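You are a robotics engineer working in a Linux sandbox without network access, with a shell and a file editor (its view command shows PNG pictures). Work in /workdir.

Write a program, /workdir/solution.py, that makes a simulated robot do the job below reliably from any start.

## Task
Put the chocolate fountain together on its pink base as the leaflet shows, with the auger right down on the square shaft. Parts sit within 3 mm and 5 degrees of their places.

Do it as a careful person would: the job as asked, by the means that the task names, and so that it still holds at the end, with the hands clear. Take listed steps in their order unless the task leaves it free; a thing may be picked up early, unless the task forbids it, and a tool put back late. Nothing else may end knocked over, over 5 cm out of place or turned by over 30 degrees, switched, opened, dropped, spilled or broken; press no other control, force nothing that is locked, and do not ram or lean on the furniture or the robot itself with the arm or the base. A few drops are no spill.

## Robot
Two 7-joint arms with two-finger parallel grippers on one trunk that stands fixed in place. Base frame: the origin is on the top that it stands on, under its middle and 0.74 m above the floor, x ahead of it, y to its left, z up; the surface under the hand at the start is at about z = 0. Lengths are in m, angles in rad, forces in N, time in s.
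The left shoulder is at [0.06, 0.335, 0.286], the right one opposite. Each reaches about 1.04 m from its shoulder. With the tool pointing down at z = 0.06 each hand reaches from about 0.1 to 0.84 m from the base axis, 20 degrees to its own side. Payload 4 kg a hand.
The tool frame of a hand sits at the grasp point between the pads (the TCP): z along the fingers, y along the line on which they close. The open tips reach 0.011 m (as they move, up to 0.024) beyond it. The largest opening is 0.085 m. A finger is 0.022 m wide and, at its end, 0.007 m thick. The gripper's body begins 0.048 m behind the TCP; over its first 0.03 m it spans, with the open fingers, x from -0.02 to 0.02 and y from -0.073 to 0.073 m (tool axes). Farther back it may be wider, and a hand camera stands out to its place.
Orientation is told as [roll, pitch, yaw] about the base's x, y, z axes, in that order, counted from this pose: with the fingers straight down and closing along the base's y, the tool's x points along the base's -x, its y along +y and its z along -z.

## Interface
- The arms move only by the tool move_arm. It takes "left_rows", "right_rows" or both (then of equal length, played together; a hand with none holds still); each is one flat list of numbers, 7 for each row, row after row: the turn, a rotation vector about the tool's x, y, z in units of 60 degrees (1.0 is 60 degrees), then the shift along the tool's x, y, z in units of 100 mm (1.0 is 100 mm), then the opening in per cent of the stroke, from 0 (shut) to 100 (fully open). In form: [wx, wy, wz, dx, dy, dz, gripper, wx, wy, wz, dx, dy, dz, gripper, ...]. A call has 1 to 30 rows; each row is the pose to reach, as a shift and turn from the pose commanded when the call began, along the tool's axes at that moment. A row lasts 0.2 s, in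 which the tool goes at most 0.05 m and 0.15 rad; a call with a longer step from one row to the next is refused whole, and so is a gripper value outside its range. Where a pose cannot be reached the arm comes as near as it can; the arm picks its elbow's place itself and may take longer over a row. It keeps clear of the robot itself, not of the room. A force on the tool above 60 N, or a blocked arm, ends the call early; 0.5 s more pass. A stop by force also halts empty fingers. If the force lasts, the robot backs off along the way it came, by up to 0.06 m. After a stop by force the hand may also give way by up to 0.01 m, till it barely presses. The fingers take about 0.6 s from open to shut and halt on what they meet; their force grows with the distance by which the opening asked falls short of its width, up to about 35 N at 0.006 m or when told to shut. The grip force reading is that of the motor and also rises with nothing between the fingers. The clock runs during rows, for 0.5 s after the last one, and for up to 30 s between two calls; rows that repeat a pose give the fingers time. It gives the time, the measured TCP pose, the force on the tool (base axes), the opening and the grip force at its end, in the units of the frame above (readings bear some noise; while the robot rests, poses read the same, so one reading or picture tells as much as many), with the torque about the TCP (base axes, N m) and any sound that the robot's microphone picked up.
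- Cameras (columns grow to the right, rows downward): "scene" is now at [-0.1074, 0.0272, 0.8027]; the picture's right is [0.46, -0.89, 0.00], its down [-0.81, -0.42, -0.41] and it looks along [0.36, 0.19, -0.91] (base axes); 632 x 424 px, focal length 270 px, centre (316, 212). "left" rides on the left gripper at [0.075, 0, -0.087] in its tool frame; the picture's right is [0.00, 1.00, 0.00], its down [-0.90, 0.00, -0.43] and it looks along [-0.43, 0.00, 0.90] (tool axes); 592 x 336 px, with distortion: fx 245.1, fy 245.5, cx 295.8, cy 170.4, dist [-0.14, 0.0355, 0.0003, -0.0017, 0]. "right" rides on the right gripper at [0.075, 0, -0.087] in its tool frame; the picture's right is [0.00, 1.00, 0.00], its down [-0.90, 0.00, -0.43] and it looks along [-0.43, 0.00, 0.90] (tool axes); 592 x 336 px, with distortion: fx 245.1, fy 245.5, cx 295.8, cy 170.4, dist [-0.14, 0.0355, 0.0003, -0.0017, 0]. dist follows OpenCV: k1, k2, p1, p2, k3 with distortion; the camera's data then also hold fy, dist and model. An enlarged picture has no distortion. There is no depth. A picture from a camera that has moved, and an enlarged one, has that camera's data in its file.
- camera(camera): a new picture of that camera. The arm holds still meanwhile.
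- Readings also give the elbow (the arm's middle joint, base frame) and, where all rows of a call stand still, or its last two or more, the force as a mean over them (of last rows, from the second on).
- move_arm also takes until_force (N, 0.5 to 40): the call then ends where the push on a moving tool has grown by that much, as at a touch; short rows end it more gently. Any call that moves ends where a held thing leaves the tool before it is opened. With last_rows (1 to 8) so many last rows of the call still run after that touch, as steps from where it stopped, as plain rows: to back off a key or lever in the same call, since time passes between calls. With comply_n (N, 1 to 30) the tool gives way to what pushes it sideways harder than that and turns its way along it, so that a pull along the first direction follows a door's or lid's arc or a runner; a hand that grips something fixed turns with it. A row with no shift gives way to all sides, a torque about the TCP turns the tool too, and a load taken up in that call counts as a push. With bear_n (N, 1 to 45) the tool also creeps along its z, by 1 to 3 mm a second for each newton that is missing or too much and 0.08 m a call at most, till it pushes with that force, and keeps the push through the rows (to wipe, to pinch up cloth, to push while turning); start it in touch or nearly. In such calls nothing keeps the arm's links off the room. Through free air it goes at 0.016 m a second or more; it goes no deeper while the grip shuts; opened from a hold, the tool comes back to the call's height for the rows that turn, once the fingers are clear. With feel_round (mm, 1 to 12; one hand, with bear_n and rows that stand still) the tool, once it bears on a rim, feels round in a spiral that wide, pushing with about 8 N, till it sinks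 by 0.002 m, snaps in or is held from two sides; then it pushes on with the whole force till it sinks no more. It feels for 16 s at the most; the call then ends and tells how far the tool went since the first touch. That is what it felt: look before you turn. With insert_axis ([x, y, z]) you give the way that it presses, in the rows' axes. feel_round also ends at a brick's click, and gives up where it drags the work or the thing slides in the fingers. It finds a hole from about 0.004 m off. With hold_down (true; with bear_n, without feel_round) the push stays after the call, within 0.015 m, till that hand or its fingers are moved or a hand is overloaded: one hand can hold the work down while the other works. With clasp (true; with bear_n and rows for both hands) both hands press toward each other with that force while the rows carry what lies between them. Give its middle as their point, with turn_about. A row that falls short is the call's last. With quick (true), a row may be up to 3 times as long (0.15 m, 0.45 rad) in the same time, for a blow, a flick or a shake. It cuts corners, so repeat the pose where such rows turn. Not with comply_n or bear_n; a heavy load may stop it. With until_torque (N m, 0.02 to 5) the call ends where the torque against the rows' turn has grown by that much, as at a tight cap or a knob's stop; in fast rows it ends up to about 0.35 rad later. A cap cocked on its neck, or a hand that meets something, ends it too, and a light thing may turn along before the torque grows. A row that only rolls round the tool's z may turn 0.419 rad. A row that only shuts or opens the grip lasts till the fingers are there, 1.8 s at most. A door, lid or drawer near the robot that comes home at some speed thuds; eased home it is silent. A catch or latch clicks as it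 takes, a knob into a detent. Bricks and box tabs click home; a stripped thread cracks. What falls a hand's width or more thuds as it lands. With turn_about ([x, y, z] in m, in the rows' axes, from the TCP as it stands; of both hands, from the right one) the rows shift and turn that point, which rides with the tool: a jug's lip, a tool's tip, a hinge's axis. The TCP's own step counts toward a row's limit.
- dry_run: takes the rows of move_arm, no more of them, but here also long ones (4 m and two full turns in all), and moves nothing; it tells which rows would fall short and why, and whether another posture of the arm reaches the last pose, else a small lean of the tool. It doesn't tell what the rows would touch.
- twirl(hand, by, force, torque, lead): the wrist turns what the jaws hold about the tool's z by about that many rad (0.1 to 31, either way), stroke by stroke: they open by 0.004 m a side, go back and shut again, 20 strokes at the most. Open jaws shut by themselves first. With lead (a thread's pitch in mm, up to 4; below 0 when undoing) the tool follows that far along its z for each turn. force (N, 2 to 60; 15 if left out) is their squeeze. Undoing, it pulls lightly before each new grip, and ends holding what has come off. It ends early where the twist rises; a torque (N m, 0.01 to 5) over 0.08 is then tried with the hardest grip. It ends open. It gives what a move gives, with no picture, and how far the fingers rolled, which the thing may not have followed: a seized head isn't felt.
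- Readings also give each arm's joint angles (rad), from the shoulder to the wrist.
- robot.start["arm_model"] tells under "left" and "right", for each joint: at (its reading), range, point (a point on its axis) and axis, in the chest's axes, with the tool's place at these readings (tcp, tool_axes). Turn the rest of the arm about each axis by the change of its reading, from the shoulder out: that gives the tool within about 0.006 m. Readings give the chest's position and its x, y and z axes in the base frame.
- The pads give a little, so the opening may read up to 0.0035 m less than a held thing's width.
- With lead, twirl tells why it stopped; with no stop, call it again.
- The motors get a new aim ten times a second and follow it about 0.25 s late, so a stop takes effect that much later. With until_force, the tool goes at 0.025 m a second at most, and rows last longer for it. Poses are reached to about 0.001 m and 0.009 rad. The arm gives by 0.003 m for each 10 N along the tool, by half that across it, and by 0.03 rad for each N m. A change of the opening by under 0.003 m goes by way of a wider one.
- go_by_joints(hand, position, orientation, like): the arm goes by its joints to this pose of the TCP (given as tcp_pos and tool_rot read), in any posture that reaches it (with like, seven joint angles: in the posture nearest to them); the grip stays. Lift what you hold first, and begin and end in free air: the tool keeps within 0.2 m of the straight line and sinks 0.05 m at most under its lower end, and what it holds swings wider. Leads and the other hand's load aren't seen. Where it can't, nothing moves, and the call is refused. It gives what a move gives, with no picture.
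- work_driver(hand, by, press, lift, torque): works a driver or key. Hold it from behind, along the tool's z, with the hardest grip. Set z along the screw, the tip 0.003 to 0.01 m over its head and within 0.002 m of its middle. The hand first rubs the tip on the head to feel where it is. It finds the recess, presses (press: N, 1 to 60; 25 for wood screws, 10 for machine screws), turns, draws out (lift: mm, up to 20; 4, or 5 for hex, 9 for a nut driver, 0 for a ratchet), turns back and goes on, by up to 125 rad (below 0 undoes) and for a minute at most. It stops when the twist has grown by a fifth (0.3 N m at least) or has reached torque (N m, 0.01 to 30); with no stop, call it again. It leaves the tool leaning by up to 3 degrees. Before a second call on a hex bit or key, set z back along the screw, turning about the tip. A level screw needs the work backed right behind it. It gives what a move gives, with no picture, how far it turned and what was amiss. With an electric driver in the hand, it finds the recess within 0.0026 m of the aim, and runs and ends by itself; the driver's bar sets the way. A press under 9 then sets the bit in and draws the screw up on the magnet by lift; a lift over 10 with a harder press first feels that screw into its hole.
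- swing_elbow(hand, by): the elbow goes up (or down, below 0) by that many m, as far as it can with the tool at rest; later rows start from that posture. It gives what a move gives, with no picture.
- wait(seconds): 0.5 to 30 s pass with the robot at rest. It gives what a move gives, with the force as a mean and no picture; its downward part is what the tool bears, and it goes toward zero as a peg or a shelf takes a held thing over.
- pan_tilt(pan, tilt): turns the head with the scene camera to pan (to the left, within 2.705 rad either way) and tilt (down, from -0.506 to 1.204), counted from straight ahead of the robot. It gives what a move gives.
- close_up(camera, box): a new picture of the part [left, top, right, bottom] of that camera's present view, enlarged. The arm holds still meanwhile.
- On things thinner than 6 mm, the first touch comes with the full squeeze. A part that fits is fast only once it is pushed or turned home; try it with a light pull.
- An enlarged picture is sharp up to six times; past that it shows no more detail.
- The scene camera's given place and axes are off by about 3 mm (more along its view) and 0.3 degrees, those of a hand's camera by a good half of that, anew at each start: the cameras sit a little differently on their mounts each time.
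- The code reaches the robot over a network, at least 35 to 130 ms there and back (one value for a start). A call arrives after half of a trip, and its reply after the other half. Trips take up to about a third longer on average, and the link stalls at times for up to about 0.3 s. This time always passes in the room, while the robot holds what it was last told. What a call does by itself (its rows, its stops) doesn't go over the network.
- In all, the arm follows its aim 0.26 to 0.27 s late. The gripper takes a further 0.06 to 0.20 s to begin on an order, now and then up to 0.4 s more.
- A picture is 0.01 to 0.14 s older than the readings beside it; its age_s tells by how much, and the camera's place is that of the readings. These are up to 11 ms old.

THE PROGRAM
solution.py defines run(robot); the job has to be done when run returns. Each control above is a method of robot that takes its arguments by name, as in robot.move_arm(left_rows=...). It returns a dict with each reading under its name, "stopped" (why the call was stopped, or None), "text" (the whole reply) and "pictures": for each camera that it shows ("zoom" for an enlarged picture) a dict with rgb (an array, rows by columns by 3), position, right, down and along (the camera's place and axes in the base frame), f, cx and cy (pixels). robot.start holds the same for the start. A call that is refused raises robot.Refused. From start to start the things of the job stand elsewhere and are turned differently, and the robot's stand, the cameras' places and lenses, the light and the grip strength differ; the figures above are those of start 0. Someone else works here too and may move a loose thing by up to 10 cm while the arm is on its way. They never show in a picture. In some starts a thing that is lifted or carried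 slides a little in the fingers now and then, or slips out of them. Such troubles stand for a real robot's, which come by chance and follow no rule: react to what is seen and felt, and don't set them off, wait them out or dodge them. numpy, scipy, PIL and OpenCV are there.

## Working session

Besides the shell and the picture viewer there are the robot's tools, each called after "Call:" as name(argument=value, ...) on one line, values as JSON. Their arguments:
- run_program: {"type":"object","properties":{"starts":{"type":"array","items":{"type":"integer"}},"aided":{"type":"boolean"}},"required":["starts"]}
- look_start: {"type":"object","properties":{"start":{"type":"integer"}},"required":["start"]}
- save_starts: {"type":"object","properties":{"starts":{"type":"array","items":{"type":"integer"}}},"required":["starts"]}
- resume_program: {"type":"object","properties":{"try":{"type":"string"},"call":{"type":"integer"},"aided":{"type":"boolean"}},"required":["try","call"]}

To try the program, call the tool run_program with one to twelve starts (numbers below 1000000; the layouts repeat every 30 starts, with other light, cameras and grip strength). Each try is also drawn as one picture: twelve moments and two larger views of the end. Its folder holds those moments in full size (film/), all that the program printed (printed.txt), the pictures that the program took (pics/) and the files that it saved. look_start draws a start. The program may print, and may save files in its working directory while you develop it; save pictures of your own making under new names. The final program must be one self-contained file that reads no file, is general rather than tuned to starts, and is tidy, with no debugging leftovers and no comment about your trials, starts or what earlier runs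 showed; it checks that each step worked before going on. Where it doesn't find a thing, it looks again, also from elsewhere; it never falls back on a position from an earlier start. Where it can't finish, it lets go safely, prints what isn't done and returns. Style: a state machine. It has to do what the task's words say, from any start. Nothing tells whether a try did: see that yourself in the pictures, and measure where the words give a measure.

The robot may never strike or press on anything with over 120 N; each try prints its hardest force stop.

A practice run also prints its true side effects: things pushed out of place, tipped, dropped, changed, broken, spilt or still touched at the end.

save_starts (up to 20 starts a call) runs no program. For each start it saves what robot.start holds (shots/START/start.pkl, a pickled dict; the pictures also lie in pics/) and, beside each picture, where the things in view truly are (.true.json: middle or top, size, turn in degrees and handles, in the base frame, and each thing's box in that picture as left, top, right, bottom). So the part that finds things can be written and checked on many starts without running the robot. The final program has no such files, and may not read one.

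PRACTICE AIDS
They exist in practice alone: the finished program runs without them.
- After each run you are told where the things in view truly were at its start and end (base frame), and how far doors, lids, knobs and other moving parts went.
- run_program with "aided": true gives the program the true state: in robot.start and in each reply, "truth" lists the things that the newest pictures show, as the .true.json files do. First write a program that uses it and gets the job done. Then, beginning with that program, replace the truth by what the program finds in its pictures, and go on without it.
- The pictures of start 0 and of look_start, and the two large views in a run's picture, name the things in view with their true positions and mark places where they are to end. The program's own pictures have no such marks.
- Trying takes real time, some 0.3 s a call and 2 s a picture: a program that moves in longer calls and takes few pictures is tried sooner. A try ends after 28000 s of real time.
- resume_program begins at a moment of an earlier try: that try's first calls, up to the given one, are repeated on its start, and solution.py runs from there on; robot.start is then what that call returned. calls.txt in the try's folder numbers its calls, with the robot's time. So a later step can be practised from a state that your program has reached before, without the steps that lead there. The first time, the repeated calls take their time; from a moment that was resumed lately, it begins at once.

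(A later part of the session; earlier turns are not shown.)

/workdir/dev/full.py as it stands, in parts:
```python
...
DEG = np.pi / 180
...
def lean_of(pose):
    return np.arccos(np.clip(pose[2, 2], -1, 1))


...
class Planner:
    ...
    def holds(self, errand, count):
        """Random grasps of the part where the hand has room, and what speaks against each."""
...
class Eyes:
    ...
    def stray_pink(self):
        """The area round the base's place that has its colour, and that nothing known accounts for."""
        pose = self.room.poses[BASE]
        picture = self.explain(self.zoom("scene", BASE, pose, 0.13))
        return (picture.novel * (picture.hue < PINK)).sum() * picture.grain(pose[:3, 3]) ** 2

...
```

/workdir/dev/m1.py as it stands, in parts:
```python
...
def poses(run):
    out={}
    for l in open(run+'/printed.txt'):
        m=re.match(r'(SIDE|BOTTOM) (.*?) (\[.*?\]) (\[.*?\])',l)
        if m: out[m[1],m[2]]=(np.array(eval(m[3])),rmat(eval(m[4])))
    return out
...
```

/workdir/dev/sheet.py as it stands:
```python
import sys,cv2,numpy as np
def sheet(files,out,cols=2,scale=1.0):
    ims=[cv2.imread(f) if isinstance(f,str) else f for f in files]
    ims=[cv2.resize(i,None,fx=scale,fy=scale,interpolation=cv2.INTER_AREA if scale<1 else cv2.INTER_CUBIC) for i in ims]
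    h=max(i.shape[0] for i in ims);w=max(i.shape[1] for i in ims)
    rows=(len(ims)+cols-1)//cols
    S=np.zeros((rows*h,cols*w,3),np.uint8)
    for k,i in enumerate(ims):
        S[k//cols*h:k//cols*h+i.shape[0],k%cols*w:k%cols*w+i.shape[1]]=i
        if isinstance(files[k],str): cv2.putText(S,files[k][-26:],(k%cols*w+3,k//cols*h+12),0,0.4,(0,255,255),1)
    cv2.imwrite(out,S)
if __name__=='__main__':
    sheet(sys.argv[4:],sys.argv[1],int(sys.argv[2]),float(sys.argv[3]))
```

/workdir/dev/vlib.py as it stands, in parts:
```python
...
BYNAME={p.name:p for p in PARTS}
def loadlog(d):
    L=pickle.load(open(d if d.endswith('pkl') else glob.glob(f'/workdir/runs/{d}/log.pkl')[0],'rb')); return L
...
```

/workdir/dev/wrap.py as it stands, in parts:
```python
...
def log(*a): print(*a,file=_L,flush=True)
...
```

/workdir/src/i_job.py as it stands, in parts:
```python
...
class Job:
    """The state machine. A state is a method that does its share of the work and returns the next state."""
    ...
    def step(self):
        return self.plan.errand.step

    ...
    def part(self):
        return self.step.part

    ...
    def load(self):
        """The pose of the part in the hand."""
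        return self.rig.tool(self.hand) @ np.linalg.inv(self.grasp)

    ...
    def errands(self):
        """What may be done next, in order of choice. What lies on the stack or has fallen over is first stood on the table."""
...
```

Call:
run_program(starts=[35,37,38,13,14,15,16,17,18,19,36,39], aided=true)

```text
start 35: the program ran to its end; ended at 1730 s after 630 calls; force stops 0; side effects: none; picture: runs/028_start35/film.png
truly, at the start (base frame, m): fountain base middle [0.175, -0.168, 0.042], turned 46.0 degrees; fountain basin middle [0.27, 0.104, 0.018], turned 165.0 degrees; fountain auger middle [0.29, 0.288, 0.083], turned -93.0 degrees; fountain tower middle [0.142, 0.404, 0.078], turned -85.0 degrees; large fountain tier middle [0.461, -0.475, 0.018], turned -67.0 degrees; middle fountain tier middle [0.215, -0.352, 0.016], turned -169.0 degrees; small fountain tier middle [0.297, -0.53, 0.015], turned -127.0 degrees; fountain crown middle [0.426, 0.353, 0.014], turned 46.0 degrees; auger stabiliser middle [0.37, -0.352, 0.017], turned 166.0 degrees; leaflet middle [0.581, -0.139, 0.133], turned -98.0 degrees
truly, at the end (base frame, m): fountain base middle [0.175, -0.168, 0.042], turned 46.0 degrees; fountain basin middle [0.175, -0.168, 0.074], turned -131.0 degrees; fountain auger middle [0.261, -0.055, 0.013], turned -154.0 degrees; large fountain tier middle [0.461, -0.475, 0.018], turned -67.0 degrees; middle fountain tier middle [0.215, -0.352, 0.016], turned -169.0 degrees; small fountain tier middle [0.297, -0.53, 0.015], turned -127.0 degrees; fountain crown middle [0.426, 0.353, 0.014], turned 46.0 degrees; auger stabiliser middle [0.37, -0.352, 0.017], turned 166.0 degrees
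Stopped: not found: auger. Not put on: auger, tower, large tier, middle tier, small tier, crown, stabiliser.
done 1 real 0 inj 1

start 37: the program ran to its end; ended at 1460 s after 556 calls; force stops 0; side effects: none; picture: runs/028_start37/film.png
truly, at the start (base frame, m): fountain base middle [0.267, 0.04, 0.042], turned -71.0 degrees; fountain basin middle [0.22, 0.24, 0.018], turned 90.0 degrees; fountain auger middle [0.353, 0.459, 0.083], turned -119.0 degrees; fountain tower middle [0.202, 0.405, 0.078], turned 122.0 degrees; large fountain tier middle [0.213, -0.183, 0.018], turned 134.0 degrees; middle fountain tier middle [0.433, -0.224, 0.016], turned -98.0 degrees; small fountain tier middle [0.235, -0.462, 0.015], turned -73.0 degrees; fountain crown middle [0.417, 0.04, 0.014], turned -147.0 degrees; auger stabiliser middle [0.354, -0.1, 0.017], turned 153.0 degrees; leaflet middle [0.577, 0.068, 0.133], turned -91.0 degrees
truly, at the end (base frame, m): fountain base middle [0.267, 0.04, 0.042], turned -71.0 degrees; fountain basin middle [0.267, 0.04, 0.074], turned 89.0 degrees; fountain auger middle [0.267, 0.041, 0.152], turned 109.0 degrees; fountain tower middle [0.267, 0.04, 0.138], turned 42.0 degrees; large fountain tier middle [0.266, 0.04, 0.118], turned 119.0 degrees; middle fountain tier middle [0.267, 0.039, 0.154], turned -70.0 degrees; small fountain tier middle [0.267, 0.04, 0.187], turned -118.0 degrees; fountain crown middle [0.266, 0.04, 0.219], turned 180.0 degrees; auger stabiliser middle [0.267, 0.04, 0.235], turned 131.0 degrees
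The fountain is together.
done 8 real 2 inj 2

start 38: the program ran to its end; ended at 961 s after 375 calls; force stops 0; side effects: none; picture: runs/028_start38/film.png
truly, at the start (base frame, m): fountain base middle [0.263, 0.202, 0.042], turned -90.0 degrees; fountain basin middle [0.32, 0.433, 0.018], turned -175.0 degrees; fountain tower middle [0.126, 0.628, 0.078], turned 126.0 degrees; large fountain tier middle [0.057, 0.174, 0.018], turned -110.0 degrees; middle fountain tier middle [0.199, -0.105, 0.016], turned -79.0 degrees; small fountain tier middle [0.453, -0.141, 0.015], turned -128.0 degrees; fountain crown middle [0.403, 0.253, 0.014], turned -5.0 degrees; auger stabiliser middle [0.278, 0.005, 0.017], turned -156.0 degrees; leaflet middle [0.567, 0.246, 0.133], turned -92.0 degrees
truly, at the end (base frame, m): fountain base middle [0.277, 0.211, 0.042], turned -89.0 degrees; fountain basin middle [0.277, 0.211, 0.074], turned -113.0 degrees; fountain auger middle [0.277, 0.211, 0.152], turned 1.0 degrees; fountain tower middle [0.277, 0.212, 0.138], turned -14.0 degrees; large fountain tier middle [0.278, 0.212, 0.118], turned -3.0 degrees; middle fountain tier middle [0.277, 0.212, 0.154], turned -113.0 degrees; small fountain tier middle [0.277, 0.212, 0.187], turned -70.0 degrees; fountain crown middle [0.277, 0.211, 0.219], turned -43.0 degrees; auger stabiliser middle [0.277, 0.211, 0.235], turned 175.0 degrees
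The fountain is together.
done 8 real 0 inj 3

start 13: the program ran to its end; ended at 773 s after 321 calls; force stops 0; side effects: none; picture: runs/028_start13/film.png
truly, at the start (base frame, m): fountain base middle [0.192, 0.038, 0.042], turned 112.0 degrees; fountain basin middle [0.259, 0.273, 0.018], turned -99.0 degrees; fountain tower middle [0.406, 0.437, 0.078], turned -2.0 degrees; large fountain tier middle [0.258, -0.147, 0.018], turned -72.0 degrees; middle fountain tier middle [0.428, -0.323, 0.016], turned -31.0 degrees; small fountain tier middle [0.237, -0.422, 0.015], turned 97.0 degrees; fountain crown middle [0.391, 0.54, 0.014], turned -95.0 degrees; auger stabiliser middle [0.229, -0.275, 0.017], turned -35.0 degrees; leaflet middle [0.539, 0.155, 0.133], turned -81.0 degrees
truly, at the end (base frame, m): fountain base middle [0.192, 0.038, 0.042], turned 112.0 degrees; fountain basin middle [0.192, 0.038, 0.074], turned -103.0 degrees; fountain auger middle [0.193, 0.039, 0.152], turned -65.0 degrees; fountain tower middle [0.193, 0.038, 0.138], turned 67.0 degrees; large fountain tier middle [0.193, 0.039, 0.118], turned -54.0 degrees; middle fountain tier middle [0.193, 0.038, 0.154], turned -95.0 degrees; small fountain tier middle [0.192, 0.039, 0.187], turned 66.0 degrees; fountain crown middle [0.193, 0.039, 0.219], turned 179.0 degrees; auger stabiliser middle [0.195, 0.039, 0.235], turned -8.0 degrees
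The fountain is together.
done 8 real 0 inj 3

start 14: the program ran to its end; ended at 855 s after 343 calls; force stops 0; side effects: none; picture: runs/028_start14/film.png
truly, at the start (base frame, m): fountain base middle [0.153, 0.117, 0.042], turned 80.0 degrees; fountain basin middle [0.258, 0.34, 0.018], turned 92.0 degrees; fountain auger middle [0.333, 0.475, 0.083], turned -87.0 degrees; fountain tower middle [0.16, 0.498, 0.078], turned 134.0 degrees; large fountain tier middle [0.386, 0.022, 0.018], turned 2.0 degrees; middle fountain tier middle [0.19, -0.13, 0.016], turned 97.0 degrees; small fountain tier middle [0.24, -0.381, 0.015], turned -116.0 degrees; fountain crown middle [0.402, 0.186, 0.014], turned -102.0 degrees; auger stabiliser middle [0.29, -0.291, 0.017], turned 159.0 degrees; leaflet middle [0.58, 0.057, 0.133], turned -92.0 degrees
truly, at the end (base frame, m): fountain base middle [0.153, 0.117, 0.042], turned 80.0 degrees; fountain basin middle [0.153, 0.117, 0.074], turned 153.0 degrees; fountain auger middle [0.153, 0.117, 0.152], turned -100.0 degrees; fountain tower middle [0.153, 0.118, 0.138], turned 157.0 degrees; large fountain tier middle [0.152, 0.118, 0.118], turned 34.0 degrees; middle fountain tier middle [0.153, 0.118, 0.154], turned 75.0 degrees; small fountain tier middle [0.153, 0.118, 0.187], turned -157.0 degrees; fountain crown middle [0.153, 0.119, 0.219], turned -126.0 degrees; auger stabiliser middle [0.153, 0.119, 0.235], turned -180.0 degrees
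The fountain is together.
done 8 real 0 inj 2

start 15: the program ran to its end; ended at 1100 s after 508 calls; force stops 0; side effects: none; picture: runs/028_start15/film.png
truly, at the start (base frame, m): fountain base middle [0.252, 0.213, 0.042], turned 102.0 degrees; fountain basin middle [0.268, 0.406, 0.018], turned -93.0 degrees; fountain auger middle [0.413, 0.646, 0.083], turned -76.0 degrees; large fountain tier middle [0.251, 0.047, 0.018], turned -85.0 degrees; middle fountain tier middle [0.166, -0.118, 0.016], turned 52.0 degrees; small fountain tier middle [0.29, -0.321, 0.015], turned -164.0 degrees; fountain crown middle [0.497, 0.468, 0.014], turned -58.0 degrees; auger stabiliser middle [0.352, -0.125, 0.017], turned -92.0 degrees; leaflet middle [0.482, 0.142, 0.133], turned -91.0 degrees
truly, at the end (base frame, m): fountain base middle [0.252, 0.213, 0.042], turned 102.0 degrees; fountain basin middle [0.252, 0.213, 0.074], turned -40.0 degrees; fountain auger middle [0.253, 0.213, 0.152], turned -167.0 degrees; fountain tower middle [0.253, 0.213, 0.138], turned 64.0 degrees; large fountain tier middle [0.253, 0.213, 0.118], turned -78.0 degrees; middle fountain tier middle [0.252, 0.213, 0.154], turned 6.0 degrees; small fountain tier middle [0.252, 0.213, 0.187], turned 152.0 degrees; fountain crown middle [0.254, 0.213, 0.219], turned -177.0 degrees; auger stabiliser middle [0.254, 0.213, 0.235], turned -49.0 degrees
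The fountain is together.
done 8 real 0 inj 2

start 16: the program ran to its end; ended at 952 s after 369 calls; force stops 0; side effects: none; picture: runs/028_start16/film.png
truly, at the start (base frame, m): fountain base middle [0.451, 0.1, 0.042], turned 177.0 degrees; fountain basin middle [0.399, -0.14, 0.018], turned 159.0 degrees; fountain auger middle [0.388, -0.367, 0.083], turned 114.0 degrees; fountain tower middle [0.478, -0.329, 0.078], turned 138.0 degrees; large fountain tier middle [0.435, 0.271, 0.018], turned -65.0 degrees; middle fountain tier middle [0.233, 0.337, 0.016], turned 162.0 degrees; small fountain tier middle [0.475, 0.551, 0.015], turned 2.0 degrees; fountain crown middle [0.3, -0.297, 0.014], turned 115.0 degrees; auger stabiliser middle [0.462, 0.466, 0.017], turned 83.0 degrees; leaflet middle [0.165, 0.034, 0.133], turned 91.0 degrees
truly, at the end (base frame, m): fountain base middle [0.451, 0.1, 0.042], turned 177.0 degrees; fountain basin middle [0.452, 0.101, 0.074], turned -152.0 degrees; fountain tower middle [0.452, 0.101, 0.138], turned -159.0 degrees; large fountain tier middle [0.453, 0.101, 0.118], turned -54.0 degrees; middle fountain tier middle [0.452, 0.102, 0.154], turned -143.0 degrees; small fountain tier middle [0.452, 0.101, 0.187], turned -47.0 degrees; fountain crown middle [0.221, -0.191, 0.024], turned 42.0 degrees; auger stabiliser middle [0.462, 0.466, 0.017], turned 83.0 degrees
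Stopped: no progress at 'prepare'. Not put on: crown, stabiliser.
done 6 real 2 inj 2

start 17: the program ran to its end; ended at 760 s after 278 calls; force stops 0; side effects: none; picture: runs/028_start17/film.png
truly, at the start (base frame, m): fountain base middle [0.302, 0.013, 0.042], turned 85.0 degrees; fountain basin middle [0.22, 0.228, 0.018], turned -78.0 degrees; fountain auger middle [0.202, 0.412, 0.083], turned -116.0 degrees; fountain tower middle [0.392, 0.427, 0.078], turned -178.0 degrees; large fountain tier middle [0.121, -0.15, 0.018], turned 7.0 degrees; middle fountain tier middle [0.506, -0.336, 0.016], turned 179.0 degrees; small fountain tier middle [0.302, -0.151, 0.015], turned -93.0 degrees; fountain crown middle [0.375, 0.296, 0.014], turned -60.0 degrees; auger stabiliser middle [0.403, -0.133, 0.017], turned -44.0 degrees; leaflet middle [0.561, 0.022, 0.133], turned -92.0 degrees
truly, at the end (base frame, m): fountain base middle [0.302, 0.013, 0.042], turned 85.0 degrees; fountain basin middle [0.302, 0.013, 0.074], turned -85.0 degrees; fountain auger middle [0.302, 0.013, 0.152], turned -95.0 degrees; fountain tower middle [0.302, 0.013, 0.138], turned -20.0 degrees; large fountain tier middle [0.247, -0.111, 0.018], turned 115.0 degrees; middle fountain tier middle [0.506, -0.336, 0.016], turned 179.0 degrees; small fountain tier middle [0.31, -0.156, 0.015], turned -91.0 degrees; fountain crown middle [0.375, 0.296, 0.014], turned -60.0 degrees; auger stabiliser middle [0.403, -0.133, 0.017], turned -44.0 degrees
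Stopped: no progress at 'prepare'. Not put on: large tier, middle tier, small tier, crown, stabiliser.
done 3 real 0 inj 2

start 18: the program ran to its end; ended at 1134 s after 435 calls; force stops 0; side effects: none; picture: runs/028_start18/film.png
truly, at the start (base frame, m): fountain base middle [0.155, -0.04, 0.042], turned -154.0 degrees; fountain basin middle [0.282, 0.213, 0.018], turned 89.0 degrees; fountain auger middle [0.161, 0.348, 0.083], turned -66.0 degrees; fountain tower middle [0.508, 0.205, 0.078], turned 72.0 degrees; large fountain tier middle [0.209, -0.217, 0.018], turned -99.0 degrees; middle fountain tier middle [0.206, -0.382, 0.016], turned -98.0 degrees; small fountain tier middle [0.315, -0.586, 0.015], turned 76.0 degrees; fountain crown middle [0.305, 0.38, 0.014], turned -109.0 degrees; auger stabiliser middle [0.323, -0.216, 0.017], turned -90.0 degrees; leaflet middle [0.528, -0.143, 0.133], turned -84.0 degrees
truly, at the end (base frame, m): fountain base middle [0.155, -0.04, 0.042], turned -154.0 degrees; fountain basin middle [0.154, -0.04, 0.074], turned -176.0 degrees; fountain auger middle [0.154, -0.04, 0.152], turned -64.0 degrees; fountain tower middle [0.153, -0.04, 0.138], turned 12.0 degrees; large fountain tier middle [0.153, -0.039, 0.118], turned -87.0 degrees; middle fountain tier middle [0.153, -0.04, 0.154], turned -114.0 degrees; small fountain tier middle [0.154, -0.04, 0.187], turned 165.0 degrees; fountain crown middle [0.154, -0.039, 0.219], turned -37.0 degrees; auger stabiliser middle [0.153, -0.038, 0.235], turned -23.0 degrees
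The fountain is together.
done 8 real 0 inj 2

start 19: the program ran to its end; ended at 1468 s after 646 calls; force stops 0; side effects: none; picture: runs/028_start19/film.png
truly, at the start (base frame, m): fountain base middle [0.3, 0.01, 0.042], turned -96.0 degrees; fountain basin middle [0.3, 0.193, 0.018], turned -95.0 degrees; fountain auger middle [0.263, 0.467, 0.083], turned -88.0 degrees; large fountain tier middle [0.215, -0.147, 0.018], turned -93.0 degrees; middle fountain tier middle [0.38, -0.212, 0.016], turned 99.0 degrees; small fountain tier middle [0.22, -0.279, 0.015], turned -48.0 degrees; fountain crown middle [0.158, 0.247, 0.014], turned -2.0 degrees; auger stabiliser middle [0.416, -0.322, 0.017], turned 113.0 degrees; leaflet middle [0.559, 0.075, 0.133], turned -89.0 degrees
truly, at the end (base frame, m): fountain base middle [0.3, 0.01, 0.042], turned -96.0 degrees; fountain basin middle [0.3, 0.01, 0.074], turned -103.0 degrees; fountain auger middle [0.3, 0.01, 0.152], turned -95.0 degrees; fountain tower middle [0.3, 0.01, 0.138], turned 122.0 degrees; large fountain tier middle [0.3, 0.011, 0.118], turned -105.0 degrees; middle fountain tier middle [0.336, -0.03, 0.11], turned 73.0 degrees; small fountain tier middle [0.22, -0.279, 0.015], turned -48.0 degrees; fountain crown middle [0.158, 0.247, 0.014], turned -2.0 degrees; auger stabiliser middle [0.416, -0.322, 0.017], turned 113.0 degrees
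Stopped: not found: middle tier. Not put on: middle tier, small tier, crown, stabiliser.
done 4 real 1 inj 2

start 36: the program ran to its end; ended at 579 s after 213 calls; force stops 0; side effects: none; picture: runs/028_start36/film.png
truly, at the start (base frame, m): fountain base middle [0.276, 0.144, 0.042], turned -156.0 degrees; fountain basin middle [0.36, 0.377, 0.018], turned -172.0 degrees; fountain auger middle [0.224, 0.454, 0.083], turned -72.0 degrees; fountain tower middle [0.396, 0.545, 0.078], turned 94.0 degrees; large fountain tier middle [0.274, -0.045, 0.018], turned -104.0 degrees; middle fountain tier middle [0.081, -0.166, 0.016], turned -148.0 degrees; small fountain tier middle [0.348, -0.217, 0.015], turned 97.0 degrees; auger stabiliser middle [0.246, -0.326, 0.017], turned 107.0 degrees; leaflet middle [0.567, 0.009, 0.133], turned -99.0 degrees
truly, at the end (base frame, m): fountain base middle [0.276, 0.144, 0.042], turned -156.0 degrees; fountain basin middle [0.277, 0.145, 0.074], turned -113.0 degrees; fountain auger middle [0.276, 0.145, 0.152], turned -153.0 degrees; fountain tower middle [0.276, 0.145, 0.138], turned 18.0 degrees; large fountain tier middle [0.274, -0.045, 0.018], turned -104.0 degrees; middle fountain tier middle [0.081, -0.166, 0.016], turned -148.0 degrees; small fountain tier middle [0.348, -0.217, 0.015], turned 97.0 degrees; auger stabiliser middle [0.246, -0.326, 0.017], turned 107.0 degrees
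Stopped: no progress at 'prepare'. Not put on: large tier, middle tier, small tier, crown, stabiliser.
done 3 real 0 inj 1

start 39: the program ran to its end; ended at 669 s after 273 calls; force stops 0; side effects: none; picture: runs/028_start39/film.png
truly, at the start (base frame, m): fountain base middle [0.178, -0.139, 0.042], turned 120.0 degrees; fountain basin middle [0.181, 0.151, 0.018], turned 54.0 degrees; fountain auger middle [0.307, 0.395, 0.083], turned -73.0 degrees; fountain tower middle [0.217, 0.341, 0.078], turned 45.0 degrees; large fountain tier middle [0.361, -0.152, 0.018], turned -83.0 degrees; middle fountain tier middle [0.444, -0.309, 0.016], turned 70.0 degrees; small fountain tier middle [0.316, -0.464, 0.015], turned -56.0 degrees; fountain crown middle [0.4, 0.274, 0.014], turned -81.0 degrees; auger stabiliser middle [0.358, 0.051, 0.017], turned -59.0 degrees; leaflet middle [0.571, -0.002, 0.133], turned -89.0 degrees
truly, at the end (base frame, m): fountain base middle [0.178, -0.139, 0.042], turned 120.0 degrees; fountain basin middle [0.178, -0.139, 0.074], turned 129.0 degrees; fountain auger middle [0.178, -0.139, 0.152], turned 33.0 degrees; fountain tower middle [0.178, -0.138, 0.138], turned 107.0 degrees; large fountain tier middle [0.177, -0.139, 0.118], turned -44.0 degrees; middle fountain tier middle [0.177, -0.139, 0.154], turned 0.0 degrees; small fountain tier middle [0.177, -0.139, 0.187], turned -128.0 degrees; fountain crown middle [0.177, -0.139, 0.219], turned -138.0 degrees; auger stabiliser middle [0.177, -0.139, 0.235], turned -88.0 degrees
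The fountain is together.
done 8 real 0 inj 0
```

```bash
cd /workdir
echo == 36; tail -32 runs/028_start36/log.txt | cut -c1-170; grep -h "stray pink" runs/028*/log.txt | tr -d '\n'; echo; echo == 35; awk '/INJECT/{p=1} p' runs/028_start35/log.txt | grep -v "NONE m0.[012]" | head -30 | cut -c1-220
```

```text
== 36
   #187 move_arm left t510 F[ 0.6 -0.3 -1.3] M[ 0.01 -0.01 -0.02] o35.5 [278.16 145.61 242.19] y102 l0.2 
   #188 move_arm left t510 F[ 0.1  0.1 -2.1] M[ 0.02  0.   -0.02] o35.5 [276.96 145.51 242.79] y102 l0.2 
   #189 move_arm left t516 F[ 0.2 -0.6 -1.7] M[ 0.01 -0.03  0.02] o35.5 [276.66 145.53 210.39] y102 l0.1 
   #190 move_arm left t522 F[ 0.2 -0.5 -2.4] M[-0.01  0.01 -0.03] o35.5 [276.16 145.33 178.89] y102 l0.1 
   #191 move_arm left t523 F[ 0.4  0.7 -1.6] M[ 0.04 -0.01 -0.01] o35.5 [277.26 146.43 178.39] y102 l0.1 
   #192 move_arm left t529 F[ 0.5  0.  -1.8] M[ 0.03 -0.01  0.03] o35.5 [277.46 145.93 146.29] y102 l0.1 
   #193 move_arm left t535 F[-0.4 -0.1 -1.1] M[0.02 0.   0.02] o35.5 [277.66 145.61 114.69] y102 l0.2 
   #194 move_arm left t541 F[ 1.1  0.7 -0.7] M[-0.03  0.    0.02] o35.5 [276.96 145.43  82.69] y102 l0.1 
   #195 move_arm left t546 F[-0.1  1.   0.5] M[ 0.02 -0.04 -0.02] o35.5 [277.66 145.51  60.19] y102 l0.2 ["stopped in row 22 (left hand): TOUCH"]
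#195 t546 cpu236 release tower left
#197 t550 cpu236 verify tower left
   [64] standing left tower m0.77 c0.98 r0.34 dz0.7 [276.61 146.08  59.72] y128 l0.0 T[276, 145, 138] z60 y18 l0
#198 t550 cpu238 prepare tower left
#199 t550 cpu239 prepare large tier left
#200 t550 cpu241 prepare large tier left
#201 t550 cpu242 prepare large tier left
#202 t550 cpu244 prepare large tier left
#203 t550 cpu245 prepare large tier left
#204 t550 cpu247 prepare large tier left
#205 t550 cpu248 prepare large tier left
#206 t550 cpu250 prepare large tier left
#207 t550 cpu251 prepare large tier left
#208 t550 cpu252 prepare large tier left
#209 t550 cpu254 prepare large tier left
#210 t550 cpu255 prepare large tier left
   GIVEUP GiveUp("no progress at 'prepare'") Traceback (most recent call last):
  File "solution.py", line 1973, in run
    raise GiveUp(f"no progress at '{state.__name__}'")
<run_path>.GiveUp: no progress at 'prepare'

#211 t550 cpu257 abandon large tier left
END 213 calls 92 pics cpu 256.730856996
   stray pink 0.00 cm2   stray pink 0.00 cm2   stray pink 0.00 cm2   stray pink 0.00 cm2   stray pink 0.00 cm2   stray pink 0.00 cm2   stray pink 0.00 cm2   stray pink 0.00 cm2   stray pink 0.00 cm2   stray pink 0.00 cm2   stray pink 0.00 cm2   stray pink 0.00 cm2
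== 35
   INJECT auger 30 51 [214.41  37.36 100.  ] y-89 l0.5
#91 t240 cpu76 recover auger right
#93 t244 cpu76 review auger right
   [30] standing scene basin m0.75 c1.00 r0.54 dz5.6 [ 175.53 -169.59   56.55] y139 l0.0 T[175, -168, 74] z56 y-131 l0
#98 t250 cpu78 find auger right
   scan scene left: ['auger'] ['auger 0.90 [260.98 -55.09  13.  ]', 'auger 0.58 [265.75 -62.6   13.  ]']
   [33, 34, 35] rummage auger lead 0.45 [ 174.64 -169.47   78.2 ] m0.26 c0.91 mid [ 181.86 -196.03  150.7 ] l36 T[261, -55, 13] z-4 y-154 l90
   [36, 37, 38] rummage auger lead 0.45 [ 174.64 -169.47   78.2 ] m0.26 c1.00 mid [ 155.52 -131.16  162.71] l133 T[261, -55, 13] z-4 y-154 l90
   [39, 40, 41] rummage auger lead 0.45 [ 174.64 -169.47   78.2 ] m0.24 c0.97 mid [ 170.39 -199.97  151.15] l38 T[261, -55, 13] z-4 y-154 l90
#115 t325 cpu177 search auger right
   [43] standing right auger m0.36 c0.89 r0.37 dz0.0 [ 287.05 -520.51    0.  ] y-52 l0.0 T[261, -55, 13] z-4 y-154 l90
   scan right left: ['auger'] ['auger 0.35 [ 264.67 -521.67   83.  ]']
   [45] standing right auger NONE m0.31 c0.90 r0.33 dz0.0 [ 312.7  -518.04    0.01] y-37 l0.0 T[261, -55, 13] z-4 y-154 l90
   scan right left: ['auger'] ['auger 0.35 [ 405.56 -462.55   83.  ]']
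   scan left left: ['auger'] []
   [49] standing right auger NONE m0.32 c0.89 r0.32 dz0.0 [ 314.6  -518.29   -0.11] y159 l0.0 T[261, -55, 13] z-4 y-154 l90
   scan right left: ['auger'] []
   scan right left: ['auger'] []
   scan left left: ['auger'] []
   scan right left: ['auger'] []
   scan left left: ['auger'] []
   scan right left: ['auger'] ['auger 0.40 [ 388.39 -212.06   13.  ]']
   scan right left: ['auger'] ['auger 0.73 [260.8  -52.82  13.  ]']
   scan right left: ['auger'] []
   scan left left: ['auger'] []
   scan right left: ['auger'] ['auger 0.36 [ 644.57 -512.93   83.  ]']
   scan left left: ['auger'] []
#202 t536 cpu264 find auger right
   scan scene left: ['auger'] ['auger 0.82 [262.52 -57.08  13.  ]', 'auger 0.55 [263.47 -60.78  13.  ]']
   [75, 76, 77] rummage auger lead 0.45 [ 174.64 -169.47   78.2 ] m0.28 c1.00 mid [ 164.99 -181.04  144.74] l43 T[261, -55, 13] z-4 y-154 l90
```

```bash
cd /workdir; for s in 16 17 19; do echo == $s;  grep -E "INJECT|REAL|rummage|lying|ASIDE|GIVEUP|REFUSED|MOVED|scan scene left: \['|NONE.*(tier|crown|tower|auger|stabiliser) m0.[3-9]" runs/028_start$s/log.txt | awk '/INJECT|REAL|ASIDE|rummage/{p=1} p' | cut -c1-190 | head -34; done; tail -22 runs/028_start17/log.txt | head -8 | cut -c1-170
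```

```text
== 16
   INJECT auger 14 48 [ 436.9  -238.71   35.  ] y93 l0.0
   scan scene left: ['auger'] ['auger 0.72 [ 434.29 -245.57   83.  ]']
   [34, 35, 36] rummage auger lead 0.72 [ 434.29 -245.57   83.  ] m0.54 c1.00 mid [ 433.02 -243.19   81.61] l0 T[433, -243, 83] z0 y125 l0
   #215 !! REAL DROP middle tier bring [379.21 275.07 129.84] y156 l0.1
   #273 !! REAL DROP small tier bring [503.13 537.05  34.49] y45 l0.3
   INJECT crown 35 42 [444.03  35.4  249.4 ] y82 l0.2
   scan scene left: ['crown'] ['crown 0.46 [  -8.57 -316.77   24.65]', 'crown 0.52 [  45.16 -106.7    24.65]', 'crown 0.42 [ -6.06 333.58  24.65]', 'crown 0.50 [393.48  21.63  24.65]']
   [91, 92] rummage crown lead 0.52 [  45.16 -106.7    24.65] m1.00 c0.27 mid [  89.36 -148.62  -19.13] l97 T[221, -191, 24] z-6 y42 l77
   GIVEUP GiveUp("no progress at 'prepare'") Traceback (most recent call last):
== 17
   INJECT tower 23 47 [414.64 212.29  60.  ] y-154 l0.5
   scan scene left: ['tower'] ['tower 0.41 [287.04 169.27  24.26]', 'tower 0.34 [ 24.56 308.05  77.5 ]', 'tower 0.55 [288.94 178.37  24.26]', 'tower 0.45 [285.51 167.6   77.5 ]']
   [46, 47, 48] rummage tower lead 0.55 [288.94 178.37  24.26] m0.55 c1.00 mid [288.76 179.17  27.64] l93 T[289, 180, 26] z-4 y101 l90
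   plan tower ASIDE at79 slack24 right cost 0.72 tilt 49
   [49] lying right tower m0.54 c1.00 r0.04 dz0.0 [364.82 194.24  25.94] y-168 l90.1 T[289, 180, 26] z-4 y101 l90
   [50] lying right tower m0.66 c1.00 r0.31 dz0.0 [364.14 195.04  26.17] y-168 l90.2 T[289, 180, 26] z-4 y101 l90
   !! MOVED small tier [0.302, -0.151, 0.015] -> [0.31, -0.156, 0.015] 0
   INJECT large tier 28 34 [270.12 -28.42 249.4 ] y57 l0.0
   scan scene left: ['large tier'] ['large tier 0.80 [ 245.6  -111.36   17.5 ]', 'large tier 0.37 [ 252.2  -112.65   17.5 ]']
   [66, 67, 68] rummage large tier lead 0.45 [302.09  11.67 138.21] m0.48 c0.12 mid [310.51  19.98  31.03] l165 T[247, -111, 18] z0 y115 l180
   GIVEUP GiveUp("no progress at 'prepare'") Traceback (most recent call last):
== 19
   #284 !! REAL DROP auger bring [ 532.13 -248.    149.96] y-117 l0.3
   scan scene left: ['auger'] ['auger 0.35 [  12.92 -336.27   83.  ]', 'auger 0.84 [ 548.99 -266.31   83.  ]']
   [48, 49, 50] rummage auger lead 0.84 [ 548.99 -266.31   83.  ] m0.49 c1.00 mid [ 549.05 -265.49   85.07] l0 T[549, -266, 83] z0 y-124 l0
   INJECT in insert tower [299.04   9.77 152.89] y88 l0.2 0.0
   INJECT middle tier 29 35 [330.1 -38.3 249.4] y-6 l0.0
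   scan scene left: ['middle tier'] []
   [77, 78, 79] rummage middle tier lead 0.45 [298.88  10.58 138.19] m0.29 c0.47 mid [231.89  -6.21  68.32] l94 T[336, -30, 110] z44 y73 l69
   [80, 81, 82] rummage middle tier lead 0.45 [298.88  10.58 138.19] m0.32 c0.58 mid [261.25  64.08  57.48] l102 T[336, -30, 110] z44 y73 l69
   [83, 84, 85] rummage middle tier lead 0.45 [298.88  10.58 138.19] m0.43 c0.18 mid [282.45  41.12  39.15] l64 T[336, -30, 110] z44 y73 l69
   [86] lying left middle tier NONE m0.22 c0.07 r0.00 dz0.0 [281.49  55.24  32.21] y41 l64.5 T[336, -30, 110] z44 y73 l69
   scan scene left: ['middle tier'] []
   [87, 88, 89] rummage middle tier lead 0.45 [298.88  10.58 138.19] m0.19 c1.00 mid [289.49  82.65 118.81] l100 T[336, -30, 110] z44 y73 l69
   [90, 91, 92] rummage middle tier lead 0.45 [298.88  10.58 138.19] m0.18 c1.00 mid [286.08  81.74 120.19] l101 T[336, -30, 110] z44 y73 l69
   [93, 94, 95] rummage middle tier lead 0.45 [298.88  10.58 138.19] m0.23 c0.40 mid [294.71  59.32  55.37] l96 T[336, -30, 110] z44 y73 l69
   scan scene left: ['middle tier'] []
   [96, 97, 98] rummage middle tier lead 0.45 [298.88  10.58 138.19] m0.36 c0.23 mid [303.52  51.69  56.58] l110 T[336, -30, 110] z44 y73 l69
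   [99, 100, 101] rummage middle tier lead 0.45 [298.88  10.58 138.19] m0.24 c0.70 mid [308.7   62.67  90.91] l104 T[336, -30, 110] z44 y73 l69
   [102, 103, 104] rummage middle tier lead 0.45 [298.88  10.58 138.19] m0.39 c0.32 mid [294.19  54.64  71.33] l100 T[336, -30, 110] z44 y73 l69
   [105] lying left middle tier m0.32 c0.63 r0.00 dz0.0 [296.64  40.58  73.87] y-158 l100.1 T[336, -30, 110] z44 y73 l69
   GIVEUP GiveUp('not found: middle tier') Traceback (most recent call last):
#246 t686 cpu226 find large tier left
   scan scene left: ['large tier'] ['large tier 0.80 [ 245.6  -111.36   17.5 ]', 'large tier 0.37 [ 252.2  -112.65   17.5 ]']
   [66, 67, 68] rummage large tier lead 0.45 [302.09  11.67 138.21] m0.48 c0.12 mid [310.51  19.98  31.03] l165 T[247, -111, 18] z0 y115 l180
#264 t730 cpu250 prepare large tier left
#265 t730 cpu251 prepare large tier left
#266 t730 cpu251 prepare large tier left
#267 t730 cpu252 prepare large tier left
#268 t730 cpu252 prepare large tier left
```

```bash
cd /workdir/dev; cat p5.py | head -30; cat > snap.py <<'E'
from vlib import *
import io
class U(pickle.Unpickler):
    def persistent_load(s,o):
        if isinstance(o,str): return BYNAME[o]
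        c=globals()[o[1]]; x=c.__new__(c); x.__dict__.update(o[2]); return x
class R:
    Refused=KeyError
    def __init__(s,st): s.start=st
def job_at(run,call=None):
    L=loadlog(run); ks=sorted(L['snaps']); k=ks[-2] if call is None else call
    name,b=L['snaps'][k]; d=U(io.BytesIO(b)).load()
    j=Job(R(L['start'])); j.__dict__.update(d['job']); j.room.__dict__.update(d['room']); j.rig.grips=d['grips']; j.rig.mounts=d['mounts']
    e=[e for e in L['pics'] if e['call']<=k][-1]; j.rig.now.update(e['now'])
    return j,L
E
cat > t25.py <<'E'
from snap import *
j,L=job_at('028_start36',200)
for p,T in j.room.poses.items(): print(p.name,T[:3,3]*1000,lean_of(T)/DEG)
print(j.room.lost,j.room.leaflet[:3,3],j.room.ends,j.room.far)
for es in j.errands():
    for e in es:
        g,c=j.planner.holds(e,600); print(e.step.part.name,e.aside,len(g))
E
python t25.py; grep -n "crown" ../runs/028_start36/log.txt | head | cut -c1-170
```

```text
from p3 import *
if __name__=='__main__':
  mode=sys.argv[1]; rng=np.random.default_rng(0)
  for s in map(int,sys.argv[2:]):
    rig,room,pl=setup(s); room.lost=set(); stack=(BASE,); B=room.poses[BASE]; out=[]; t=time.time()
    for step in STEPS:
        part=step.part; seat=shifted(B,UP*step.seat*MM)
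        lean={'l':{AUGER:90,TOWER:92.5,CROWN:78,STABILISER:115},'f':{SMALL:180,CROWN:180,TOWER:180,STABILISER:180},'u':{LARGE:0,MIDDLE:0,BASIN:0},'b':{TOWER:83,CROWN:78,STABILISER:115,AUGER:75}}[mode].get(part)
        if lean is None or part not in room.poses: room.poses[part]=seat; stack+=(part,); continue
        old=room.poses[part]
        for _ in range(300):
            m=old[:2,3]+(B[:2,3]-old[:2,3])*rng.random()+rng.normal(0,.06,2); P=rest(part,lean,*m,rng.uniform(0,7))
            if mode=='b': P=shifted(rest(part,lean,*(B[:2,3]+rng.normal(0,.04 if part.size<.05 else .015,2)),rng.uniform(0,7)),UP*(.06 if part.size<.05 else rng.uniform(.06,.08)))
            if room.distance(carry(P,part.skin),(part,)).min()>(.003 if mode!='b' else 0): break
        room.poses[part]=P
        e=Errand(step,P,seat,stack,True)
        es=[replace(e,step=replace(step,fingertip=h,width=w,slack=9)) for h,w in step.waists] if lean>40 else [replace(e,step=replace(step,tilts=(0,0,step.tilts[2]),slack=9))]
        ps=[pl.fetch(h,e,600) for h in HANDS for e in es]; p=min(ps,key=lambda p:p.cost); e=p.errand
        if np.isfinite(p.cost):
            q,_=rig.arms[p.hand].solve(p.joints,shifted(e.start@p.grasp,p.lift),15); rig.q[p.hand]=q; rig.o=e.step.width*MM
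            J=pl.landing(p.hand,e,p.grasp); r=None
            for k,g in enumerate(J):
                r=pl.route(p.hand,g,(part,),p.grasp)
                if r is not None: break
            out.append(f"{part.name[:3]}{e.step.fingertip:.0f} {p.cost:.1f}/t{180-lean_of(p.grasp)/DEG:.0f}/v{180-lean_of(e.start@p.grasp)/DEG:.0f}/"+('NOROUTE%d'%len(J) if r is None else f"l{lean_of(rig.arms[p.hand].forward(g)[0]@np.linalg.inv(p.grasp))/DEG:.0f}/r{k}.{len(r)}"))
            rig.q[p.hand]=REST.copy(); rig.o=.085
        else: out.append(f'{part.name[:3]} NOPLAN r{np.linalg.norm(part.middle(P)[:2]-B[:2,3])*1000:.0f}')
        room.poses[part]=seat; stack+=(part,)
    print(f'{s:2}',' | '.join(out),f'{time.time()-t:.0f}s',flush=True)
basin [277.209 145.894  56.454] 1.7075472925031877e-06
small tier [ 346.834 -216.572    0.036] 8.537736462515939e-07
middle tier [  80.657 -164.418   -0.026] 0.0
stabiliser [ 243.938 -324.462    0.069] 0.0
large tier [273.586 -44.051   0.068] 8.537736462515939e-07
base [276.777 145.046  -0.003] 0.0
tower [276.608 146.079  59.716] 0.0
crown [271.924 -42.688  -0.003] 1.2074182697257333e-06
auger [276.488 145.491  69.43 ] 8.537736462515939e-07
set() [0.572 0.009 0.   ] (np.float64(-0.5), np.float64(0.7)) 0.74
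large tier False 0
large tier True 0
large tier True 0
11:   [8] standing scene crown m0.43 c0.47 r0.00 dz0.0 [273.93 -43.75   0.  ] y-115 l0.0 
```

```bash
cd /workdir; grep -H "REAL DROP" runs/02[4-8]*/log.txt | cut -c6-120; python - <<'E'
import glob,re,collections,numpy as np
D=collections.defaultdict(list); F=[]
for f in sorted(glob.glob('/workdir/runs/02[5-8]_*/log.txt')):
    st=''
    for l in open(f):
        if l.startswith('#'): st=l.split()[3]
        m=re.match(r'\s+\[(\d+)\] standing (\w+) ([a-z ]+?) (NONE )?m([\d.]+) c([\d.]+).*?\[\s*([-\d.]+)\s+([-\d.]+).*T\[(-?\d+), (-?\d+).* l(\d+)$',l.rstrip())
        if m and st in('find','search'):
            e=np.hypot(float(m[7])-int(m[9]),float(m[8])-int(m[10]))
            if e<8 and m[11]=='0': D[m[3],m[2]=='scene'].append((float(m[5]),float(m[6])))
            elif not m[4]: F.append((m[3],m[2],m[5],m[6],st))
for k,v in sorted(D.items()): print(k,len(v),sorted(v)[:5])
print(F)
E
```

```text
027_start1/log.txt:   #184 !! REAL DROP tower bring [372.48 428.07  35.28] y-2 l0.4
027_start5/log.txt:   #470 !! REAL DROP basin set_down [350.77  29.83  16.09] y2 l0.0
027_start7/log.txt:   #319 !! REAL DROP basin remove [291.84  75.04 165.54] y-10 l5.3
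027_start9/log.txt:   #537 !! REAL DROP tower bring [226.98 283.99  34.32] y143 l0.4
027_start9/log.txt:   #699 !! REAL DROP small tier bring [ 343.09 -221.96   84.54] y-155 l0.2
027_start9/log.txt:   #754 !! REAL DROP crown bring [356.27 188.05  59.65] y119 l0.1
028_start16/log.txt:   #215 !! REAL DROP middle tier bring [379.21 275.07 129.84] y156 l0.1
028_start16/log.txt:   #273 !! REAL DROP small tier bring [503.13 537.05  34.49] y45 l0.3
028_start19/log.txt:   #284 !! REAL DROP auger bring [ 532.13 -248.    149.96] y-117 l0.3
028_start37/log.txt:   #303 !! REAL DROP tower bring [303.62 307.52  34.9 ] y-5 l0.3
028_start37/log.txt:   #518 !! REAL DROP stabiliser bring [ 205.39 -113.93  125.48] y-77 l0.2
('auger', False) 5 [(0.57, 1.0), (0.61, 1.0), (0.62, 1.0), (0.63, 1.0), (0.71, 1.0)]
('auger', True) 22 [(0.38, 1.0), (0.44, 0.62), (0.45, 1.0), (0.46, 1.0), (0.46, 1.0)]
('base', True) 25 [(0.49, 1.0), (0.63, 1.0), (0.68, 1.0), (0.71, 1.0), (0.72, 1.0)]
('basin', True) 30 [(0.42, 1.0), (0.5, 1.0), (0.7, 0.67), (0.73, 0.74), (0.75, 1.0)]
('crown', False) 2 [(0.51, 1.0), (0.96, 1.0)]
('crown', True) 24 [(0.47, 1.0), (0.48, 1.0), (0.53, 1.0), (0.53, 1.0), (0.54, 1.0)]
('large tier', True) 26 [(0.44, 1.0), (0.5, 0.87), (0.55, 1.0), (0.56, 1.0), (0.6, 1.0)]
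('middle tier', False) 1 [(0.87, 1.0)]
('middle tier', True) 26 [(0.61, 1.0), (0.62, 1.0), (0.64, 1.0), (0.64, 1.0), (0.67, 1.0)]
('small tier', True) 29 [(0.57, 1.0), (0.65, 1.0), (0.67, 1.0), (0.68, 1.0), (0.69, 0.94)]
('stabiliser', False) 1 [(0.83, 1.0)]
('stabiliser', True) 27 [(0.61, 1.0), (0.61, 1.0), (0.62, 1.0), (0.63, 1.0), (0.64, 1.0)]
('tower', False) 8 [(0.48, 1.0), (0.5, 1.0), (0.53, 1.0), (0.54, 1.0), (0.54, 1.0)]
('tower', True) 19 [(0.41, 1.0), (0.44, 1.0), (0.46, 0.99), (0.46, 1.0), (0.46, 1.0)]
[('auger', 'left', '0.38', '1.00', 'search'), ('tower', 'scene', '0.56', '1.00', 'find'), ('auger', 'scene', '0.44', '1.00', 'find'), ('auger', 'scene', '0.38', '1.00', 'find'), ('auger', 'scene', '0.52', '1.00', 'find'), ('large tier', 'scene', '0.55', '1.00', 'find'), ('small tier', 'scene', '0.73', '1.00', 'find'), ('crown', 'scene', '0.44', '1.00', 'find'), ('stabiliser', 'scene', '0.70', '1.00', 'find'), ('basin', 'scene', '0.65', '1.00', 'find'), ('middle tier', 'scene', '0.71', '0.74', 'find'), ('tower', 'scene', '0.62', '1.00', 'find'), ('base', 'scene', '0.69', '1.00', 'find'), ('auger', 'scene', '0.55', '1.00', 'find'), ('auger', 'scene', '0.37', '1.00', 'find'), ('auger', 'left', '0.39', '0.93', 'search'), ('auger', 'scene', '0.46', '1.00', 'find'), ('auger', 'right', '0.36', '0.89', 'search'), ('auger', 'right', '0.46', '0.92', 'search'), ('auger', 'right', '0.48', '1.00', 'search'), ('auger', 'right', '0.43', '0.89', 'search'), ('auger', 'right', '0.47', '0.89', 'search'), ('auger', 'right', '0.37', '0.47', 'search'), ('auger', 'right', '0.41', '0.85', 'search'), ('auger', 'right', '0.36', '0.99', 'search'), ('auger', 'right', '0.36', '0.90', 'search'), ('auger', 'scene', '0.47', '1.00', 'find'), ('auger', 'left', '0.40', '0.29', 'search')]
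```

```bash
cd /workdir; grep -n -B12 -A6 "MOVED base" runs/028_start38/log.txt | cut -c1-190 | head -60; cat > dev/ins.py <<'E'
import glob,re,sys
for f in sorted(glob.glob(f'/workdir/runs/{sys.argv[1]}_*/log.txt')):
    L=open(f).read().split('\n'); st=[(i,l) for i,l in enumerate(L) if l.startswith('#')]
    out=[]
    for (i,a),(j,b) in zip(st,st[1:]):
        s,n=a.split()[3],b.split()[3]
        if s=='insert':
            k=sum('TOUCH' in l for l in L[i:j]); out.append(f"{a.split()[4][:3]}{k}{'' if n=='release' else '>'+n}")
        if s=='verify':
            k=sum('] standing' in l for l in L[i:j])
            if k>1 or n!='prepare': out.append(f"(v{k}{'' if n=='prepare' else '!'})")
        if s in('approach','gauge','take','bring','align','remove','set_down') and n in('prepare','find','review','recover','remove') and (s,n) not in(('take','remove'),('set_down','prepare')): out.append(f'[{s}>{n}]')
        if s=='set_down': out.append('SET')
        if s=='search': out.append('S')
    print(f.split('/')[3][4:],' '.join(out), L[-2][-30:] if L[-2].startswith('END') else '')
E
python dev/ins.py 028
```

```text
101-   [44, 45, 46] rummage auger lead 0.45 [264.23 202.36  78.19] m0.31 c0.91 mid [264.85 203.02 149.03] l0 T[263, 202, 152] z69 y90 l0
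102-   [47, 48, 49] rummage auger lead 0.45 [264.23 202.36  78.19] m0.34 c0.89 mid [264.97 203.05 143.65] l0 T[263, 202, 152] z69 y90 l0
103-   [50, 51, 52] rummage auger lead 0.45 [264.23 202.36  78.19] m0.33 c0.91 mid [264.68 202.18 149.83] l0 T[263, 202, 152] z69 y90 l0
104-   [53] lying left auger m0.54 c1.00 r0.58 dz0.0 [264.02 201.18  62.6 ] y-76 l1.3 T[263, 202, 152] z69 y90 l0
105-#140 t379 cpu187 prepare auger left
106-   plan auger ASIDE at103 slack24 left cost 2.52 tilt 9
107-#141 t379 cpu194 approach auger left
108-   [54] lying left auger m0.70 c1.00 r0.71 dz0.0 [264.71 202.81  66.7 ] y-79 l0.7 T[263, 202, 152] z69 y90 l0
109-   [55] lying left auger m0.69 c0.99 r0.71 dz0.0 [264.79 202.54  66.19] y-77 l1.1 T[263, 202, 152] z69 y90 l0
110-#149 t399 cpu195 take auger left
111-   #150 move_arm left t400 F[-0.1 -0.2  0.4] M[0.   0.01 0.01] o26.4 [265.09 202.36  66.19] y-77 l1.3 
112-#150 t400 cpu195 remove auger left
113:   !! MOVED base [0.263, 0.202, 0.042] -> [0.277, 0.211, 0.042] 0
114-   !! MOVED basin [0.263, 0.202, 0.074] -> [0.277, 0.211, 0.074] 0
115-   [56] held left auger m0.41 c0.97 r0.48 dz-0.2 [408.68 293.68 166.78] y-104 l1.3 T[407, 293, 253] z169 y90 l1
116-   nominal [349.72 500.51  50.03] y-84 l0.1 mid [349.59 500.33 133.03] T[349, 498, 136] z53 y111 l1 o26.4
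117-#154 t416 cpu199 set_down auger left
118-   [57] held left auger m0.36 c0.96 r0.40 dz0.0 [351.44 499.8   50.03] y35 l0.1 T[350, 498, 136] z53 y111 l1
119-   #156 move_arm left t419 F[-0.3  0.5 -0.6] M[0.   0.03 0.  ] o26.4 [350.96 499.63  14.43] y35 l0.0 
start13 bas1>recover [take>recover] aug2 tow1 lar1>recover mid1 sma1 cro1 sta1 lls 117 pics cpu 233.730646148
start14 S bas1 [take>recover] aug2 tow1 lar1 mid1>recover sma1 cro1 sta1 lls 116 pics cpu 229.891756784
start15 S bas1 aug2 [take>recover] SET tow1 lar1 mid1 [approach>find] sma1>recover cro18>remove SET [gauge>prepare] cro10 sta1 39 pics cpu 283.38655078100004
start16 bas1 [take>recover] aug2 tow1 lar1 [bring>recover] mid1 [bring>recover] sma1 [take>recover] lls 151 pics cpu 333.659656106
start17 [approach>find] bas1 aug2 [take>recover] SET tow1 [take>recover] lls 118 pics cpu 256.643353357
start18 bas1 [take>recover] S SET aug2 tow1 lar2 mid1 sma1 cro1 [take>recover] sta1 lls 148 pics cpu 402.168630561
start19 S bas1 aug36>remove SET [bring>recover] aug2 tow1>recover lar2 [take>recover] S S S lls 173 pics cpu 445.370202191
start35 S bas1 [take>recover] S S S S S S ls 322 pics cpu 1062.053111104
start36 bas1 [take>recover] SET aug2 tow1 alls 92 pics cpu 256.730856996
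start37 bas1 [take>recover] S SET aug1 [bring>recover] tow1 lar2 mid1 sma1 cro1 [take>recover] [bring>recover] sta1 lls 216 pics cpu 585.183705553
start38 S bas1 aug3>recover SET [gauge>prepare] aug1 tow1 lar1 mid1 sma1>recover cro1 sta1>recover lls 133 pics cpu 309.325459374
start39 bas1 aug2 tow1 lar1 mid1 sma1 cro1 sta1 alls 88 pics cpu 156.172066046
```

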